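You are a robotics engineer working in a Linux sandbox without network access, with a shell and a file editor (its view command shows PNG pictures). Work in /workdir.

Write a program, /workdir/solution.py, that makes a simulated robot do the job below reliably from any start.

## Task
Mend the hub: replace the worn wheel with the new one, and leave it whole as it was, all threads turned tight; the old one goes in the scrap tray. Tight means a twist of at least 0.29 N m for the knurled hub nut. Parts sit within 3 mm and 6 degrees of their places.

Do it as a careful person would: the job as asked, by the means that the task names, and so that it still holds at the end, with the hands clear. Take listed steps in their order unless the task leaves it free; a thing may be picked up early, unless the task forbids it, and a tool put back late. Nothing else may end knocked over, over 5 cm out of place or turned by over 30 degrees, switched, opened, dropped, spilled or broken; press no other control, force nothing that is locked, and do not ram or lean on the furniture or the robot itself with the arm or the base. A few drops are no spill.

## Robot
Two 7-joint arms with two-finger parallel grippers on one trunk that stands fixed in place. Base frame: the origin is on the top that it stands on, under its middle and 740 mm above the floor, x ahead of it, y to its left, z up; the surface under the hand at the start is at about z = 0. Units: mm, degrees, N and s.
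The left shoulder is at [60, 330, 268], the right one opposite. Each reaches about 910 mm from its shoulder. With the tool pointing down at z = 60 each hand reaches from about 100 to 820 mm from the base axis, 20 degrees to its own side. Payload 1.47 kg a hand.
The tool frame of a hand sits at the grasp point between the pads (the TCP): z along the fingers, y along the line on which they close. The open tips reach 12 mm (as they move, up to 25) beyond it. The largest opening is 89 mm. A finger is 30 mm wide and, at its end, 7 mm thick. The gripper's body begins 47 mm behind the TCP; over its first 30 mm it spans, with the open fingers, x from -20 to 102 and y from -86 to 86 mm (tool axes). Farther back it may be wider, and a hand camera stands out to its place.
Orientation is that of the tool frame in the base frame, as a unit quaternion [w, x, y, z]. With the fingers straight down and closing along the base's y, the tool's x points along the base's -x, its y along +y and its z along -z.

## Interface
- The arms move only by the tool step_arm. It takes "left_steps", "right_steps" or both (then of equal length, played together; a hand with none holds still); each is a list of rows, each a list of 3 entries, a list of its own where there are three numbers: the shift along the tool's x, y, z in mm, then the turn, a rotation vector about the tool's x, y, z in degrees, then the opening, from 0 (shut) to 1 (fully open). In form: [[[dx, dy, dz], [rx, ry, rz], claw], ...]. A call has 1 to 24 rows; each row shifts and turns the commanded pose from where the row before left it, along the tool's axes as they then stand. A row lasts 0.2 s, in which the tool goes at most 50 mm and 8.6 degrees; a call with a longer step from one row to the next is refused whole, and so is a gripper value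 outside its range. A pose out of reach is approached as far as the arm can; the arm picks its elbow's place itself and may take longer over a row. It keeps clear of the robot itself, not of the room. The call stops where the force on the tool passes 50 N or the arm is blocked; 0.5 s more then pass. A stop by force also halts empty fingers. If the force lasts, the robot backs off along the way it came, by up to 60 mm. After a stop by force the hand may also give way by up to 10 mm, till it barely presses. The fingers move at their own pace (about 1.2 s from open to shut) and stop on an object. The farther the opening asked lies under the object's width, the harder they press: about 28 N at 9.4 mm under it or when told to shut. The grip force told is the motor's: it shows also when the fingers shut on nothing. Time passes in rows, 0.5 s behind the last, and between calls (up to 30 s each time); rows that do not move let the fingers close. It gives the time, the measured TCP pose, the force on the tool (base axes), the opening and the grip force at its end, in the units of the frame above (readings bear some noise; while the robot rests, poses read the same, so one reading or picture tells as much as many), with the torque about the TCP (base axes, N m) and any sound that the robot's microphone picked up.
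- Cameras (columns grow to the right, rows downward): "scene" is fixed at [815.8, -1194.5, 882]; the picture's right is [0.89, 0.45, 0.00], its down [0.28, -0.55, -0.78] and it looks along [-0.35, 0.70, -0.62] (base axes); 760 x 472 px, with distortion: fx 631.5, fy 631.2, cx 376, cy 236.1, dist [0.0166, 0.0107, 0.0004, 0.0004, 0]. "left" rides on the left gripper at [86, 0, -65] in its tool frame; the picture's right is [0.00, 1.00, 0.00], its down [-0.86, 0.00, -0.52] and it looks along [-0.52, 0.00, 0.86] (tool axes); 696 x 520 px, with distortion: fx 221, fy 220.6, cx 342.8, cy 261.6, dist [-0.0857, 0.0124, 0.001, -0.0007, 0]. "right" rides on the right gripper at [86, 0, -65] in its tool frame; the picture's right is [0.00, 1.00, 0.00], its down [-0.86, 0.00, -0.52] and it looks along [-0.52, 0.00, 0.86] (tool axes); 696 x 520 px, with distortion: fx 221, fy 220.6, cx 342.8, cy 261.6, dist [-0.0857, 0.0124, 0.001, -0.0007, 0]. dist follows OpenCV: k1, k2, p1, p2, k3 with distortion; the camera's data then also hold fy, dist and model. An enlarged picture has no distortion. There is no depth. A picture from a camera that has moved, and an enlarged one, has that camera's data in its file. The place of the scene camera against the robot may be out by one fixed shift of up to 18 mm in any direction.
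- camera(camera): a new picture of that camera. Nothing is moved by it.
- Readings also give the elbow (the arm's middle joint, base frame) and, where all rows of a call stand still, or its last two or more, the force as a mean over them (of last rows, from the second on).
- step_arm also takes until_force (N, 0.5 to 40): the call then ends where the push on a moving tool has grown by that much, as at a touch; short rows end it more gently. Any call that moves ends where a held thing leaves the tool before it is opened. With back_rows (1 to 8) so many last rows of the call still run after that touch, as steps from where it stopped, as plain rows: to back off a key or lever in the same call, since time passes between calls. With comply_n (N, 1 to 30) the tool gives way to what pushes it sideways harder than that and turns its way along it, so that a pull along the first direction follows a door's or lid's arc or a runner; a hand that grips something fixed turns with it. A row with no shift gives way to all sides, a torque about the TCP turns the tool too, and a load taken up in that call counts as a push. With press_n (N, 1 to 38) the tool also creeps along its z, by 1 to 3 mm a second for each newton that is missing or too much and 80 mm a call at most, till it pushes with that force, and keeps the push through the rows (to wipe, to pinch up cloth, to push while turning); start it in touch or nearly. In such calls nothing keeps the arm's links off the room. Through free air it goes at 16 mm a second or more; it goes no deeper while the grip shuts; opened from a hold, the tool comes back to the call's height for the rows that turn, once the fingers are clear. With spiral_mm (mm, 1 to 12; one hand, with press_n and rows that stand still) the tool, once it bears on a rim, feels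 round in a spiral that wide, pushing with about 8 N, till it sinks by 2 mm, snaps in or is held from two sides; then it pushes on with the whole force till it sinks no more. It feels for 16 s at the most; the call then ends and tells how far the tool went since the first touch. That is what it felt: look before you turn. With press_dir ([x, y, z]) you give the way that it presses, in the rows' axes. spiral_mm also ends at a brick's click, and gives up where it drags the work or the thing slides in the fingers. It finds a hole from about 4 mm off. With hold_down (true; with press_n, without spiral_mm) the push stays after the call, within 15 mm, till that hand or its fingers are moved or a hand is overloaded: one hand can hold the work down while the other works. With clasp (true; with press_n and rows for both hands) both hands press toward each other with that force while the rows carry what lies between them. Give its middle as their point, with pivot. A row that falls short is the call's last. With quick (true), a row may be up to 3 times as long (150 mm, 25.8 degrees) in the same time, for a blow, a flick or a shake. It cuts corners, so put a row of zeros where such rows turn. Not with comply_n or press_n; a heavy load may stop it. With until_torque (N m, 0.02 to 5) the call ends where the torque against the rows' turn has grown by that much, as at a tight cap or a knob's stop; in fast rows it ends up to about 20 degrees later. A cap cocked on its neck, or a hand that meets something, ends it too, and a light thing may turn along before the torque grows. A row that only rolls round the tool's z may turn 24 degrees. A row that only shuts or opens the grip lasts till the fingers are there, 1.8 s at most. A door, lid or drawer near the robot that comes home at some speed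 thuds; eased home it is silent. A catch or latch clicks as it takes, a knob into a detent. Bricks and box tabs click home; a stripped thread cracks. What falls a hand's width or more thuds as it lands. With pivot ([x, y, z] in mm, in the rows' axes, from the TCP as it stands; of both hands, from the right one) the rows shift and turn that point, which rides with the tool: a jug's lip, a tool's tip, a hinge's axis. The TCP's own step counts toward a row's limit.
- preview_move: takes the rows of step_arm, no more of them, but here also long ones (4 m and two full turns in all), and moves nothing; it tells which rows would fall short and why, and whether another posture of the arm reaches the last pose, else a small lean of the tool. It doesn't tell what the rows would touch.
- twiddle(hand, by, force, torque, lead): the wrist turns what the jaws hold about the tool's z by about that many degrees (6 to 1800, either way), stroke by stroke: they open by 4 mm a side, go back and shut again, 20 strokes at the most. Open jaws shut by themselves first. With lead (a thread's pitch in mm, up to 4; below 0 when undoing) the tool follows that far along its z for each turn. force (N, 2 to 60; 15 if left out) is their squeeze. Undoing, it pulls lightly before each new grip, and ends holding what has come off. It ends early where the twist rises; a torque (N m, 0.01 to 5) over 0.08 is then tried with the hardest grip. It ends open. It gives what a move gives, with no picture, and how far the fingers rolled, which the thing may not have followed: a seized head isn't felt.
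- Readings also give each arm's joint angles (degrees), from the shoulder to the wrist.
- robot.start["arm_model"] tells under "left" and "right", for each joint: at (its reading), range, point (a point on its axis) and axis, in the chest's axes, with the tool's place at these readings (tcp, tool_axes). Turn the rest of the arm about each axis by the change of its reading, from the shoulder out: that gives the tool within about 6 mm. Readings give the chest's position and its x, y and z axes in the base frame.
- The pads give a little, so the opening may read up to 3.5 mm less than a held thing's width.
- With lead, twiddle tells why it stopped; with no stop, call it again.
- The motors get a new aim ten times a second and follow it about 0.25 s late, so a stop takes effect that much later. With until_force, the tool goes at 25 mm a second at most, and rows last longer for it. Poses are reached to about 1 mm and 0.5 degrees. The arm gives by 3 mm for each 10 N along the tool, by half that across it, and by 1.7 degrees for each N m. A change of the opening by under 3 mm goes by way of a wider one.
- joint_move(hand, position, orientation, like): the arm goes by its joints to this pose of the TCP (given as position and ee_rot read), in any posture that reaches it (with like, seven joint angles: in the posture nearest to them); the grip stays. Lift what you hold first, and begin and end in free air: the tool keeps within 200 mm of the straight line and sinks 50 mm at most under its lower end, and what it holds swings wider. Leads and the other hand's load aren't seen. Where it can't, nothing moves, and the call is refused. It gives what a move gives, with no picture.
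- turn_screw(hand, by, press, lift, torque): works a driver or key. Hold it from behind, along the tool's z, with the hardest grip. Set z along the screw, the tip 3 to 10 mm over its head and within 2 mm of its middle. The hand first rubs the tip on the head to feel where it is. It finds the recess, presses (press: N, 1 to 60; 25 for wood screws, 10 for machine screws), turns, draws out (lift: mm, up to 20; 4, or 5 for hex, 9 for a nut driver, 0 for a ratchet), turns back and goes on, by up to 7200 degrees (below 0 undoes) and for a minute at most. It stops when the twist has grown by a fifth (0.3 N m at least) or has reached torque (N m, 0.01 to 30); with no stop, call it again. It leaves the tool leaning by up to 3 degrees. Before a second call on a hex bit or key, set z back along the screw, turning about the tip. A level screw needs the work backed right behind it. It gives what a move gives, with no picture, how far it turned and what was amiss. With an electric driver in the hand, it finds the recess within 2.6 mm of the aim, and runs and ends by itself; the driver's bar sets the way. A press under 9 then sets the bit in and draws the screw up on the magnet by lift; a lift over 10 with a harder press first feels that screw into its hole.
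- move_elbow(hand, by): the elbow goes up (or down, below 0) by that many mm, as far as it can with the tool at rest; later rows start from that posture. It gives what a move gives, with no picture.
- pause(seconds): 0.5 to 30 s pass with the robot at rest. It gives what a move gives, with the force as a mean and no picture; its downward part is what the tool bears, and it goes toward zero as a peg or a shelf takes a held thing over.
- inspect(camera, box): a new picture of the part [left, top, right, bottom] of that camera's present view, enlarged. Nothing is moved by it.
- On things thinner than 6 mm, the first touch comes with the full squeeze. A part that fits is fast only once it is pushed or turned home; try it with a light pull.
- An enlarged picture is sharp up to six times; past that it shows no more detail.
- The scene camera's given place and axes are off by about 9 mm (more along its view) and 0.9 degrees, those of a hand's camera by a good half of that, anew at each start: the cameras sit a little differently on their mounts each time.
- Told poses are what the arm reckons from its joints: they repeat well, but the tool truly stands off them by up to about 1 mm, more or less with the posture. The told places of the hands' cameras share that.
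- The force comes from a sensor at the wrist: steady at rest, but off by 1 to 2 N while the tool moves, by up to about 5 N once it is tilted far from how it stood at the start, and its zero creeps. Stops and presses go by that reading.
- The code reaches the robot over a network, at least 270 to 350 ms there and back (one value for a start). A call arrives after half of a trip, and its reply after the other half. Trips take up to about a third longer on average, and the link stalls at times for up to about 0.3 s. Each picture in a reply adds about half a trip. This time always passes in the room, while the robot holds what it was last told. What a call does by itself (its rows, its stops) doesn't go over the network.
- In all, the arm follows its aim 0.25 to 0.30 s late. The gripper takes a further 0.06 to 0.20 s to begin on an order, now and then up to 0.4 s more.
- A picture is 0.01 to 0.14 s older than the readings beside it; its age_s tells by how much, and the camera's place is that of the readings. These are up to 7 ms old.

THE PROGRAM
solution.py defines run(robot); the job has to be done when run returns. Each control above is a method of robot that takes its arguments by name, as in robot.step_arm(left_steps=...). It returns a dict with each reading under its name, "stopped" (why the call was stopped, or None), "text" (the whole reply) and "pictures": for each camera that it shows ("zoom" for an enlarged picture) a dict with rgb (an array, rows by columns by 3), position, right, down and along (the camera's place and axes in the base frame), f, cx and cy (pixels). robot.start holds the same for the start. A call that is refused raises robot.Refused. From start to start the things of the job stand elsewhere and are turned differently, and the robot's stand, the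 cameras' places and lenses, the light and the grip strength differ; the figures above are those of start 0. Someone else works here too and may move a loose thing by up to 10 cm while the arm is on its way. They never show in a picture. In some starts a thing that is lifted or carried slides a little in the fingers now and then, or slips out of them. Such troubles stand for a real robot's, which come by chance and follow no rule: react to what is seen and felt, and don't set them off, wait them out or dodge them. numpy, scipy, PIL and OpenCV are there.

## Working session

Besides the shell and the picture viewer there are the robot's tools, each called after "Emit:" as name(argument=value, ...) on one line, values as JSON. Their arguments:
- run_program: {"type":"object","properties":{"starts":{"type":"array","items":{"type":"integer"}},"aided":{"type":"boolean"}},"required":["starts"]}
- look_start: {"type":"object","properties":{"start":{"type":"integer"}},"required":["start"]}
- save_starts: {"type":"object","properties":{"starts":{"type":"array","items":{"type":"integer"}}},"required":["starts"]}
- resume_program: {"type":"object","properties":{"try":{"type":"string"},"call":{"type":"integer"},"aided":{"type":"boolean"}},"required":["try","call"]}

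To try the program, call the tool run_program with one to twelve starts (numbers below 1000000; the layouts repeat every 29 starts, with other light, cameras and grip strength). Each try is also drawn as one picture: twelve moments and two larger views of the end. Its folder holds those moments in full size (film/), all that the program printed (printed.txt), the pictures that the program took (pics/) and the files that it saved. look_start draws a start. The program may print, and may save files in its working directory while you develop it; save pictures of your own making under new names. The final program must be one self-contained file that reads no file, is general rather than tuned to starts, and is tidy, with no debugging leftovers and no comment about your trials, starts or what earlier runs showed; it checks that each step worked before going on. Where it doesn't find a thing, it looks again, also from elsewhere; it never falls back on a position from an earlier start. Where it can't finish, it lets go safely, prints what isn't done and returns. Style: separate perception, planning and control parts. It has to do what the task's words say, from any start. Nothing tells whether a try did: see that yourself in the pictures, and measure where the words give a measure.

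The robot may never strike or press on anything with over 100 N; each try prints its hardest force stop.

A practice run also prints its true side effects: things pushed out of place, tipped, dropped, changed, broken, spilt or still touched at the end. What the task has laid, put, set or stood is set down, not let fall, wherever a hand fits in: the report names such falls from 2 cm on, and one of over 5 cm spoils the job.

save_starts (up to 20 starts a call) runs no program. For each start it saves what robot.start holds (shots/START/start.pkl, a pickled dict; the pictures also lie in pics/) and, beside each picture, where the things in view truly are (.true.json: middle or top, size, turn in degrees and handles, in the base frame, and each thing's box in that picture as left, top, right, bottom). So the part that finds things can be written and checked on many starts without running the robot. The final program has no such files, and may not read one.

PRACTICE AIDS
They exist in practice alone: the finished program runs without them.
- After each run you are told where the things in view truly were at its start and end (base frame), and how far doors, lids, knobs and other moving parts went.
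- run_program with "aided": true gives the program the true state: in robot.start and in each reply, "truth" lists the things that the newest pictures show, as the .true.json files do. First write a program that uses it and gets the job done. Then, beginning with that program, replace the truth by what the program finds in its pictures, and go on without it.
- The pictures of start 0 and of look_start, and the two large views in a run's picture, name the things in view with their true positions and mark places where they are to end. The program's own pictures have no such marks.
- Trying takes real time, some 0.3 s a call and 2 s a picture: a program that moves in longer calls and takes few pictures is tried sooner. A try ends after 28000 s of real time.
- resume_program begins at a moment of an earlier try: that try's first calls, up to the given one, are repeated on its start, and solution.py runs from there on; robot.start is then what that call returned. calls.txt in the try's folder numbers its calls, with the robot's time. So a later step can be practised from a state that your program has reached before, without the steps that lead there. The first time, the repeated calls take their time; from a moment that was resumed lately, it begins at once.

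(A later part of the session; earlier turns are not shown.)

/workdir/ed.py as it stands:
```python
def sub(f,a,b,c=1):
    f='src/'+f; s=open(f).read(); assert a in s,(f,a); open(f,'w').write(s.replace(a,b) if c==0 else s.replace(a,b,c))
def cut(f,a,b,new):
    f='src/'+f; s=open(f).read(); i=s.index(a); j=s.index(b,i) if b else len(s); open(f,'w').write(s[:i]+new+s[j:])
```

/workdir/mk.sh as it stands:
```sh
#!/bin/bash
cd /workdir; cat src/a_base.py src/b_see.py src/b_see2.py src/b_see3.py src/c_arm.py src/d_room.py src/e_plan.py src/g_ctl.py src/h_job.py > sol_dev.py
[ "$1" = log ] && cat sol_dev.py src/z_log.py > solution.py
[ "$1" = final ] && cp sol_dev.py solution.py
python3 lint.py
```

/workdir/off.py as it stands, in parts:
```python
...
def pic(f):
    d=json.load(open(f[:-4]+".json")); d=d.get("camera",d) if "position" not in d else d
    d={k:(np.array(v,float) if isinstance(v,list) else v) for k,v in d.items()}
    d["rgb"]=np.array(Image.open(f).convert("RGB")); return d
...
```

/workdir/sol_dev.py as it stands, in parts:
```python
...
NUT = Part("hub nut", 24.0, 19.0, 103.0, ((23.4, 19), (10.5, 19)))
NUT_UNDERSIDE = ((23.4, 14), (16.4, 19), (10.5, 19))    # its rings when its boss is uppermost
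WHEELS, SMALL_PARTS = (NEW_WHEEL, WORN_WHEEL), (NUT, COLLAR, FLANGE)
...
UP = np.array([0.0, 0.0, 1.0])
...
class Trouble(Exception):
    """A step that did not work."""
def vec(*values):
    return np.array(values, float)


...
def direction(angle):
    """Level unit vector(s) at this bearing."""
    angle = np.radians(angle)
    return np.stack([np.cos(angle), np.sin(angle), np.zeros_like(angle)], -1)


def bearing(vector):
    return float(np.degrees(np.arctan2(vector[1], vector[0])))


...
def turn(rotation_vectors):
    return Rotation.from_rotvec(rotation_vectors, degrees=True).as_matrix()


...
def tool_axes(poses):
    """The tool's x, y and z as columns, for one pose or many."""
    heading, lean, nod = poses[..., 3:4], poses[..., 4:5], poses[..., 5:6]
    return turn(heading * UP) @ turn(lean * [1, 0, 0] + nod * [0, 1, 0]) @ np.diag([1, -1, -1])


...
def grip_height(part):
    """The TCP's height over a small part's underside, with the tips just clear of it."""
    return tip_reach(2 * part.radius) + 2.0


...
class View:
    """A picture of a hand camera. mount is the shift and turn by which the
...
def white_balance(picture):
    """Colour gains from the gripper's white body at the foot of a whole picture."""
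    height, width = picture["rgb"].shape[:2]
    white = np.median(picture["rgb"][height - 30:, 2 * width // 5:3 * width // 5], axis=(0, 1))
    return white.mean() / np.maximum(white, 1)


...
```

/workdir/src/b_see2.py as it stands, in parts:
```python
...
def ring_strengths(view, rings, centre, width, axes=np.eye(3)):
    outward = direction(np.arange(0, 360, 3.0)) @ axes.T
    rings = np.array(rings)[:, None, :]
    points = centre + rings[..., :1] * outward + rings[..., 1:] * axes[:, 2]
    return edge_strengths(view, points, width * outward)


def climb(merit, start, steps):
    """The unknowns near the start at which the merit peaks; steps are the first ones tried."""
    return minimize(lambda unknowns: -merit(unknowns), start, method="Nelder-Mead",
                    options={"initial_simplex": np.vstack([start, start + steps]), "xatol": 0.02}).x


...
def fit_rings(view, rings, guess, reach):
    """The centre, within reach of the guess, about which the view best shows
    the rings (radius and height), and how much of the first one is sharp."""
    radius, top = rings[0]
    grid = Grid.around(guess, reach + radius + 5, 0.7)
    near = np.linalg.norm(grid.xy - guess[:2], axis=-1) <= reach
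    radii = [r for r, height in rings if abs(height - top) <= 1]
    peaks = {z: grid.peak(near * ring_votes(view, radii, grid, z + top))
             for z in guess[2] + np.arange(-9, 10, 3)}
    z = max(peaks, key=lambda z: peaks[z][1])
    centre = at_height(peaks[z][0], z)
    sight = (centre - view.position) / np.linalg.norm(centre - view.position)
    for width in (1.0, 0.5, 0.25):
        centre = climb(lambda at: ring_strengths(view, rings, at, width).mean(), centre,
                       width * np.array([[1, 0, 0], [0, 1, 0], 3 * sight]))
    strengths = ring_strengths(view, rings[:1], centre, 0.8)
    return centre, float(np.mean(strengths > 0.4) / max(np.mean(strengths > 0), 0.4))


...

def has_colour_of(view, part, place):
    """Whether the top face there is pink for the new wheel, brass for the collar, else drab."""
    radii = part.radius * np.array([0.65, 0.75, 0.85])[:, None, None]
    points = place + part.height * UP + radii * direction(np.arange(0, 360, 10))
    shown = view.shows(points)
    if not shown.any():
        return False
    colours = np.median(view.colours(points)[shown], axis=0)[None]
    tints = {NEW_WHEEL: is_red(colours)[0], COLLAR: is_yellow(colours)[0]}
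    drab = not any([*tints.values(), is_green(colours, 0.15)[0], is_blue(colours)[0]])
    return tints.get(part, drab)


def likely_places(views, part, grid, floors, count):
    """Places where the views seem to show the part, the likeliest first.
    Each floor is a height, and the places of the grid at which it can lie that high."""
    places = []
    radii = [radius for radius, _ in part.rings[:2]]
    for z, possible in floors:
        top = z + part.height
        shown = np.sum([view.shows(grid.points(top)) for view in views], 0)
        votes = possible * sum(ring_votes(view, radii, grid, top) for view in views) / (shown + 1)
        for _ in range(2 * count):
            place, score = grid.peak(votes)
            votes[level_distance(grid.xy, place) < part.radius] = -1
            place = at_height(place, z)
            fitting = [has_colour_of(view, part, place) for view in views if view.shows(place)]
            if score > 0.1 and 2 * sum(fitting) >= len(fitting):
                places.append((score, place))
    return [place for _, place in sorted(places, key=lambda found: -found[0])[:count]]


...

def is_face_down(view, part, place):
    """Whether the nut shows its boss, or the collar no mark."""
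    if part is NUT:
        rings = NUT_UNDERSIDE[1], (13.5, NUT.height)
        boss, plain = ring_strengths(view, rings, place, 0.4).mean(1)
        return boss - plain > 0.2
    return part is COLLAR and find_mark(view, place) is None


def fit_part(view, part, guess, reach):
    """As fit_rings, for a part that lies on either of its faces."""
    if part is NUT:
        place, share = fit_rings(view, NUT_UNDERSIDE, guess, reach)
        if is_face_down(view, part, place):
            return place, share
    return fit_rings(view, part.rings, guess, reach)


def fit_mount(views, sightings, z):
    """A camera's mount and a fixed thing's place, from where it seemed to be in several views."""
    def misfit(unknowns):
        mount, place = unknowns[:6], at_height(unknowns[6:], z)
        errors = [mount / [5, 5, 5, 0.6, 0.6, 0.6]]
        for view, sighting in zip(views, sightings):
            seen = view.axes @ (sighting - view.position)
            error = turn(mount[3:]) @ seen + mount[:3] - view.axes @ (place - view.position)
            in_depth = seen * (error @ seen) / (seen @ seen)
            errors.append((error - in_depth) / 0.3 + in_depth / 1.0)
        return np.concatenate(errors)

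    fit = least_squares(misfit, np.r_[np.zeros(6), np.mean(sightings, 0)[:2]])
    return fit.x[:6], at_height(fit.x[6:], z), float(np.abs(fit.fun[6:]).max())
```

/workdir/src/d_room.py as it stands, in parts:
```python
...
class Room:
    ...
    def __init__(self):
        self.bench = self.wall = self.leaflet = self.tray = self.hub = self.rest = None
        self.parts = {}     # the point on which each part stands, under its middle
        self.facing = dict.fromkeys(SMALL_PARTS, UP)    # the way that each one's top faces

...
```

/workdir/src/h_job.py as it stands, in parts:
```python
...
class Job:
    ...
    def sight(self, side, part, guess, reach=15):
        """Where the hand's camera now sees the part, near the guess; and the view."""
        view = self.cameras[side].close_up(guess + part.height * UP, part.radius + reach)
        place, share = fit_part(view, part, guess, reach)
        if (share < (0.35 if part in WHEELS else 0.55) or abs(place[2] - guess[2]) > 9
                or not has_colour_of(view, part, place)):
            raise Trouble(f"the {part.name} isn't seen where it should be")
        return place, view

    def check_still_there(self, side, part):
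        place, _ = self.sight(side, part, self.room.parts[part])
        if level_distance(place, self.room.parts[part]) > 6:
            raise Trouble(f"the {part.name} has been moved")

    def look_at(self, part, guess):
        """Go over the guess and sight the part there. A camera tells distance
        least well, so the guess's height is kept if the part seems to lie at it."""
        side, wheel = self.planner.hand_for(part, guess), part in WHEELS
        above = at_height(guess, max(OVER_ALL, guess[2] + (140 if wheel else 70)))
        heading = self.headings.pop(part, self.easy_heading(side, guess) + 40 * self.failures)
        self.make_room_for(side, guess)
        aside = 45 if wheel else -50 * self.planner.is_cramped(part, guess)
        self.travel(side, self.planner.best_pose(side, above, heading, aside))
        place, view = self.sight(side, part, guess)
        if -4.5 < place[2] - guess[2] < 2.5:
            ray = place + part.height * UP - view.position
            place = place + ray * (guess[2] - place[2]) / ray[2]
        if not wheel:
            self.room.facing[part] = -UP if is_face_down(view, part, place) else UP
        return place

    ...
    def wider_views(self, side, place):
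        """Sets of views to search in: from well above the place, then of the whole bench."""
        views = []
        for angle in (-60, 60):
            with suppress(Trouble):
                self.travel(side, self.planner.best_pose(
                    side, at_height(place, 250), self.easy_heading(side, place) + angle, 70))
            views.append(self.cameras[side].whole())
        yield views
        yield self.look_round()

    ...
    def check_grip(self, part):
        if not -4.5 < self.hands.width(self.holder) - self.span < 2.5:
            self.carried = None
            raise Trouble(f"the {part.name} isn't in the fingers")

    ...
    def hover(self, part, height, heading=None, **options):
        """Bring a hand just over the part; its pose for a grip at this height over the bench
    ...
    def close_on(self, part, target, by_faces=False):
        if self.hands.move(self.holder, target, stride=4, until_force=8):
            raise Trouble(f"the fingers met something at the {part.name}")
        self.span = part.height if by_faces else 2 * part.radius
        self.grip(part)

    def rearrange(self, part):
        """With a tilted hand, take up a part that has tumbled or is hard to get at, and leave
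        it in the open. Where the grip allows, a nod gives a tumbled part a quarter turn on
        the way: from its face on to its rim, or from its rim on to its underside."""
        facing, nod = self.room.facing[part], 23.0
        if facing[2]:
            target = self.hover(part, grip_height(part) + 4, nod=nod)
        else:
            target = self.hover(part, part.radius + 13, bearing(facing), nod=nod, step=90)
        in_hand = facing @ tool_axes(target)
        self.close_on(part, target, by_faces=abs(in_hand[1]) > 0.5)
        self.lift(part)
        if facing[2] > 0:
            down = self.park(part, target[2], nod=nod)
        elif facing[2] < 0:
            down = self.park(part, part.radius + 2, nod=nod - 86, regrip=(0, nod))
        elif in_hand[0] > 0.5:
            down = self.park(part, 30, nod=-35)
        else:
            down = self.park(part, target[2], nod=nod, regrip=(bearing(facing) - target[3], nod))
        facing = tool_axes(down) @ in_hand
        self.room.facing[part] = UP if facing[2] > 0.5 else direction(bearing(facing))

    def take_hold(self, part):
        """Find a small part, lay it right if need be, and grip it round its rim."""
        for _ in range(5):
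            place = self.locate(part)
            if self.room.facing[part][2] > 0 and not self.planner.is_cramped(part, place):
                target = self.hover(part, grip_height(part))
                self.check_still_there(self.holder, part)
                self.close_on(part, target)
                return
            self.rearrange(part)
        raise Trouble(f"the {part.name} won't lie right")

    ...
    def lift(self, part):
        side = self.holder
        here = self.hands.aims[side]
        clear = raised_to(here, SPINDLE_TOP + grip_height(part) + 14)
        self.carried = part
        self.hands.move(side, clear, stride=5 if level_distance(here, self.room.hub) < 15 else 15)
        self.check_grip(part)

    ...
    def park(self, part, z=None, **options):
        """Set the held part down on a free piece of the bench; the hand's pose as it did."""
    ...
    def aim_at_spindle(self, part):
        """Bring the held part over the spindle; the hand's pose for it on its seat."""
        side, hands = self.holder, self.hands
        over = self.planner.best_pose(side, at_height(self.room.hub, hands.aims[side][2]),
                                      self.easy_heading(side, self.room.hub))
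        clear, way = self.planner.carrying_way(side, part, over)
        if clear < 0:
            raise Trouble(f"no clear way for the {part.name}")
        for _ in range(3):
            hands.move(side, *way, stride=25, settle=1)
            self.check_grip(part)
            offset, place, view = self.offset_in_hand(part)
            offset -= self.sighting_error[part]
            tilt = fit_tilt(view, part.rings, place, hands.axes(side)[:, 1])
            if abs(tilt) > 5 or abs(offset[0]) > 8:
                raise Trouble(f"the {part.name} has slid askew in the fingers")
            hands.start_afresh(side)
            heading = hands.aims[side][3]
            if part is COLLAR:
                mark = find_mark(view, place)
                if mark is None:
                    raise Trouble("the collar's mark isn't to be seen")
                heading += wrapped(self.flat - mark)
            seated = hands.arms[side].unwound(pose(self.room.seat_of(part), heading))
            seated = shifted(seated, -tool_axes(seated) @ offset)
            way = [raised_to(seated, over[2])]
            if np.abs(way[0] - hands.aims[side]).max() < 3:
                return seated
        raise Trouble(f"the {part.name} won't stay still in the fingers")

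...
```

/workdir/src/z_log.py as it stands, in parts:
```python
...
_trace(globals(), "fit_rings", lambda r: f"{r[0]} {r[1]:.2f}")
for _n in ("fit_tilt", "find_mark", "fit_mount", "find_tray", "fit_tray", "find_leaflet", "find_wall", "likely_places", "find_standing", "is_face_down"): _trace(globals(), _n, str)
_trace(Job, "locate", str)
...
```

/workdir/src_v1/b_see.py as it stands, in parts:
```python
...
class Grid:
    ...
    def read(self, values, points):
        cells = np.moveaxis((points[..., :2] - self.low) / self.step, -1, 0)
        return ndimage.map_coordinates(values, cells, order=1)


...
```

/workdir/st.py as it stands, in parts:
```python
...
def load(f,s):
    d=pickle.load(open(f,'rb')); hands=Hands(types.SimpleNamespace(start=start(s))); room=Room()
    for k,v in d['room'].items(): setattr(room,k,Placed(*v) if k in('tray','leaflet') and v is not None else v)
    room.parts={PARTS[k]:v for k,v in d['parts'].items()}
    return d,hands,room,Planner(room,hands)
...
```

View /workdir/my/m.png

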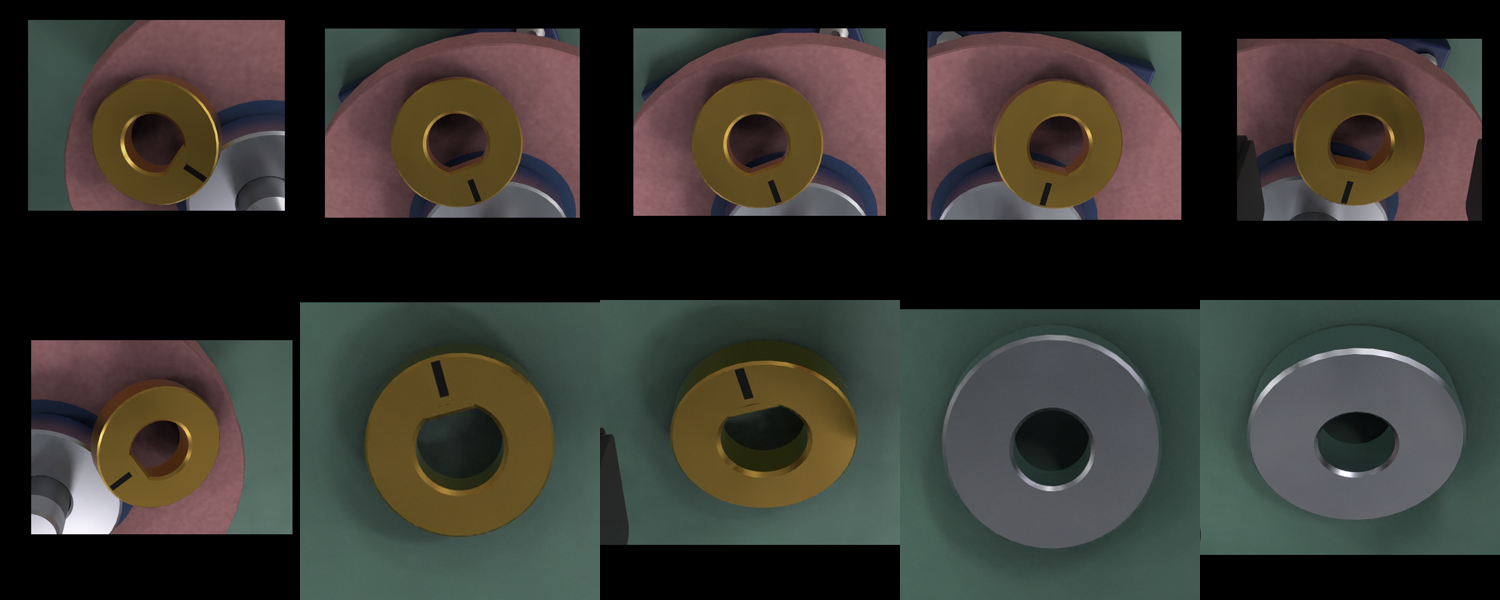

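```bash
cd /workdir && python3 - <<'E'
from ed import *
cut('b_see2.py','def is_face_down','def fit_mount','''def is_face_down(view, part, place):
    """Whether it is the nut, and shows its boss. The other parts are alike on both sides."""
    boss, plain = ring_strengths(view, (NUT_UNDERSIDE[1], (13.5, NUT.height)), place, 0.4).mean(1)
    return part is NUT and boss - plain > 0.2


def fit_part(view, part, guess, reach):
    """As fit_rings, for a part that lies on either of its faces."""
    if part is NUT:
        place, share = fit_rings(view, NUT_UNDERSIDE, guess, reach)
        if is_face_down(view, part, place):
            return place, share
    return fit_rings(view, part.rings, guess, reach)


''')
cut('b_see2.py','''    strengths = ring_strengths(view, rings[:1], centre, 0.8)''','def has_colour_of','''    return centre, sharp_share(view, rings[:1], centre)


def fit_tilt(view, rings, centre, hinge, tilt=0.0):
    """How far rings near this centre are tipped about the hinge's direction, and their centre."""
    top = rings[0][1]
    about_top = [(radius, height - top) for radius, height in rings]

    def sharpness(unknowns, width):
        axes = turn(3 * unknowns[3] * hinge)
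        return ring_strengths(view, about_top, unknowns[:3], width, axes).mean()

    unknowns = np.r_[centre + top * UP, tilt / 3]
    for width in (2.0, 1.0, 0.4):
        unknowns = climb(partial(sharpness, width=width), unknowns, width * np.eye(4))
    tilt = 3 * unknowns[3]
    return tilt, unknowns[:3] - top * turn(tilt * hinge)[:, 2]


def find_leaning(view, part, guess):
    """A part that leans on something: the middle of its underside, and the way its top faces."""
    start, _ = fit_rings(view, part.rings, guess, 15)
    found = []
    for hinge, tilt in product(direction(np.arange(0, 360, 30)), (18, 36)):
        tilt, place = fit_tilt(view, part.rings, start, hinge, tilt)
        axes = turn(tilt * hinge)
        if abs(tilt) < 50 and -3 < place[2] - guess[2] < 22:
            sharpness = ring_strengths(view, part.rings, place, 0.4, axes).mean()
            found.append((sharpness - abs(tilt) / 800, abs(tilt), place, axes))
    for _, tilt, place, axes in sorted(found, key=lambda fit: -fit[0])[:1]:
        if (tilt > 9 and sharp_share(view, part.rings, place, axes) > 0.65
                and has_colour_of(view, part, place)):
            return place, axes[:, 2]
    raise Trouble(f"the {part.name} doesn't lean there")


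''')
sub('b_see2.py','''def climb(''','''def sharp_share(view, rings, centre, axes=np.eye(3)):
    strengths = ring_strengths(view, rings, centre, 0.8, axes)
    return float(np.mean(strengths > 0.4) / max(np.mean(strengths > 0), 0.4))


def climb(''')
sub('h_job.py','tilt = fit_tilt(view','tilt, _ = fit_tilt(view')
E
./mk.sh; cat > t_lean.py <<'E'
from t_fd import *
import time
run='041_start48'; b=S.white_balance(pic(sorted(glob.glob(f"runs/{run}/pics/*_left.png"))[0]))
import pickle; mount=pickle.load(open(sorted(glob.glob(f"runs/{run}/state*.pkl"))[0],'rb'))["mount"]["left"]
for k,part,g in [(k,S.COLLAR,(344,-173,79)) for k in (564,586,598,620,633,636,641)]+[(705,S.COLLAR,(276,-33,0)),(796,S.FLANGE,(95,-122,0)),(589,S.COLLAR,(348,-120,0)),(589,S.NUT,(348,-120,0)),(558,S.COLLAR,(307,-202,93)),(558,S.NUT,(307,-202,93)),(564,S.NUT,(344,-173,79))]:
    v=S.View(pic(f"runs/{run}/pics/{k}_zoom.png"),b,mount); g=S.vec(*g); t=time.time()
    c,sh=S.fit_rings(v,part.rings,g,15); o=[c,round(sh,2),round(S.sharp_share(v,part.rings,c),2),round(float(S.ring_strengths(v,part.rings,c,0.4).mean()),2)]
    try:
        p,f=S.find_leaning(v,part,g); tl=np.degrees(np.arccos(f[2])); ax=S.turn(tl*S.direction(S.bearing(f)+90)); o+=["|",p,round(tl),round(S.bearing(f)),round(S.sharp_share(v,part.rings,p,ax),2),round(float(S.ring_strengths(v,part.rings,p,0.4,ax).mean()),2)]
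    except S.Trouble as e: o.append("no")
    print(k,part.name,*o,round(time.time()-t,1))
E
python3 t_lean.py
```

```text
unused ['find_leaning']
564 keyed collar [ 344.3 -172.9   82.1] 0.46 0.64 0.47 | [ 343.5 -175.3   86.9] 20 30 0.95 0.74 4.3
586 keyed collar [ 344.1 -172.9   82. ] 0.47 0.64 0.47 | [ 343.2 -175.2   86.5] 20 30 0.95 0.74 4.8
598 keyed collar [ 347.5 -172.7   87.1] 0.46 0.72 0.48 | [ 344.  -174.8   87.3] 21 30 0.93 0.7 4.7
620 keyed collar [ 347.3 -173.1   87.2] 0.42 0.71 0.48 | [ 343.8 -175.1   87.4] 22 30 0.92 0.71 5.3
633 keyed collar [ 347.  -171.5   86.6] 0.62 0.69 0.45 | [ 343.7 -174.4   87.1] 22 30 0.89 0.68 4.6
636 keyed collar [ 347.  -171.8   85.9] 0.44 0.62 0.42 | [ 343.9 -174.6   86.7] 19 30 0.93 0.68 4.2
641 keyed collar [ 344.2 -171.3   86.7] 0.58 0.63 0.45 | [ 343.8 -175.2   85.2] 21 30 0.91 0.7 5.0
705 keyed collar [275.1 -34.4  -0.2] 1.0 0.94 0.67 no 5.4
796 outer flange [  94.6 -122.4   -1.1] 0.97 0.98 0.72 no 5.4
589 keyed collar [ 354.1 -120.7    5.4] 0.24 0.19 0.2 no 2.8
589 hub nut [ 352.9 -123.5  -11.2] 0.23 0.12 0.17 no 2.9
558 keyed collar [ 299.9 -199.9   81.6] 0.21 0.38 0.28 no 3.8
558 hub nut [ 320.1 -208.8   98.3] 0.98 0.56 0.43 no 5.1
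564 hub nut [ 347.5 -173.6   78.4] 0.65 0.79 0.55 no 5.3
```

```bash
cd /workdir && python3 - <<'E'
from ed import *
cut('b_see2.py','def find_leaning','def has_colour_of','''def fit_lean(view, rings, start):
    """For rings near the start that may lean any way: their centre and axes."""
    def merit(fit):
        centre, axes = fit
        return ring_strengths(view, rings, centre, 0.4, axes).mean() - np.arccos(axes[2, 2]) / 14

    fits = [(start, np.eye(3))]
    for hinge, tilt in product(direction(np.arange(0, 360, 30)), (18, 36)):
        tilt, centre = fit_tilt(view, rings, start, hinge, tilt)
        if 9 < abs(tilt) < 50:
            fits.append((centre, turn(tilt * hinge)))
    return max(fits, key=merit)


''')
cut('b_see2.py','def is_face_down','def fit_mount','')
sub('b_see2.py','''def likely_places(''','''def find_part(view, part, guess, reach):
    """Where the part lies or leans near the guess, and the way that its top faces.
    Only the nut can lie face down: the others are alike on both sides."""
    (place, share), facing = fit_rings(view, part.rings, guess, reach), UP
    if part is NUT:
        fit = fit_rings(view, NUT_UNDERSIDE, guess, reach)
        boss, plain = ring_strengths(view, (NUT_UNDERSIDE[1], (13.5, 19)), fit[0], 0.4).mean(1)
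        if boss - plain > 0.2:
            (place, share), facing = fit, -UP
    if part in SMALL_PARTS and share < 0.75 and has_colour_of(view, part, place):
        centre, axes = fit_lean(view, part.rings, place)
        leaning_share = sharp_share(view, part.rings, centre, axes)
        if axes[2, 2] < 1 and leaning_share > 0.75:
            place, share, facing = centre, leaning_share, axes[:, 2]
    lowest = place[2] - part.radius * np.hypot(*facing[:2])
    if (share < (0.35 if part in WHEELS else 0.55) or abs(lowest - guess[2]) > 9
            or not has_colour_of(view, part, place)):
        raise Trouble(f"the {part.name} isn't seen where it should be")
    return place, facing


def likely_places(''')
cut('h_job.py','''        place, share = fit_part(view, part, guess, reach)''','''    def check_still_there''','''        place, self.room.facing[part] = find_part(view, part, guess, reach)
        return place, view

''')
sub('h_job.py','''        if not wheel:
            self.room.facing[part] = -UP if is_face_down(view, part, place) else UP
''','')
sub('d_room.py','''self.facing = dict.fromkeys(SMALL_PARTS, UP)    # the way that each one's top faces''','''self.facing = {}    # the way that each one's top faces''')
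cut('h_job.py','''        facing, nod = self.room.facing[part], 23.0''','''        facing = tool_axes(down) @ in_hand''','''        facing, nod = self.room.facing[part], 23.0
        height = grip_height(part) + 4 if facing[2] else part.radius + 13
        target = self.hover(part, height, bearing(facing) if facing[:2].any() else None,
                            nod=nod, aside=-8 * (facing[2] > 0), step=15 if facing[2] else 90)
        in_hand = facing @ tool_axes(target)
        self.close_on(part, target, by_faces=not facing[2] and abs(in_hand[1]) > 0.5)
        self.lift(part)
        if facing[2] > 0:
            down = self.park(part, height, nod=min(-np.degrees(np.arcsin(in_hand[0])), nod))
        elif facing[2] < 0:
            down = self.park(part, part.radius + 2, nod=nod - 86, regrip=(0, nod))
        elif in_hand[0] > 0.5:
            down = self.park(part, 30, nod=-35)
        else:
            down = self.park(part, height, nod=nod, regrip=(bearing(facing) - target[3], nod))
''')
sub('h_job.py','if self.room.facing[part][2] > 0 and not','if self.room.facing[part][2] == 1 and not')
sub('h_job.py','''            with suppress(Trouble):
                self.lift(self.carried)''','''            with suppress(Trouble):
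                self.check_grip(self.carried)
                self.lift(self.carried)''')
sub('z_log.py','''"fit_tilt", "find_mark"''','''"find_part", "find_mark"''')
sub('z_log.py',''', "is_face_down")''',''')''')
E
./mk.sh; python3 - <<'E'
s=open('t_lean.py').read()
s=s[:s.index("    c,sh=S.fit_rings")]+'''    try: o=S.find_part(v,part,g,15)
    except S.Trouble: o=["no"]
    print(k,part.name,*o,round(time.time()-t,1))
'''
open('t_lean.py','w').write(s)
E
python3 t_lean.py; cat runs/026_start{32,33,34,35,36,37,38,39}/log.txt | grep fit_rings | awk '{print $NF}' | sort -n | head -30 | tr '\n' ' '; python3 lint.py x
```

```text
564 keyed collar [ 343.5 -175.3   86.9] [0.3 0.2 0.9] 3.8
586 keyed collar [ 343.2 -175.2   86.5] [0.3 0.2 0.9] 4.1
598 keyed collar [ 344.  -174.8   87.3] [0.3 0.2 0.9] 3.3
620 keyed collar [ 343.8 -175.1   87.4] [0.3 0.2 0.9] 4.0
633 keyed collar [ 343.7 -174.4   87.1] [0.3 0.2 0.9] 4.3
636 keyed collar [ 343.9 -174.6   86.7] [0.3 0.2 0.9] 3.5
641 keyed collar [ 343.8 -175.2   85.2] [0.3 0.2 0.9] 4.4
705 keyed collar [275.1 -34.4  -0.2] [0. 0. 1.] 0.2
796 outer flange [  94.6 -122.4   -1.1] [0. 0. 1.] 0.2
589 keyed collar no 0.2
589 hub nut no 0.3
558 keyed collar no 0.2
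558 hub nut [ 320.1 -208.8   98.3] [0. 0. 1.] 0.3
564 hub nut no 0.3
0.67 0.68 0.71 0.75 0.79 0.81 0.81 0.82 0.82 0.85 0.85 0.85 0.85 0.85 0.86 0.86 0.86 0.86 0.87 0.87 0.87 0.87 0.87 0.88 0.88 0.88 0.88 0.88 0.89 0.89 
```

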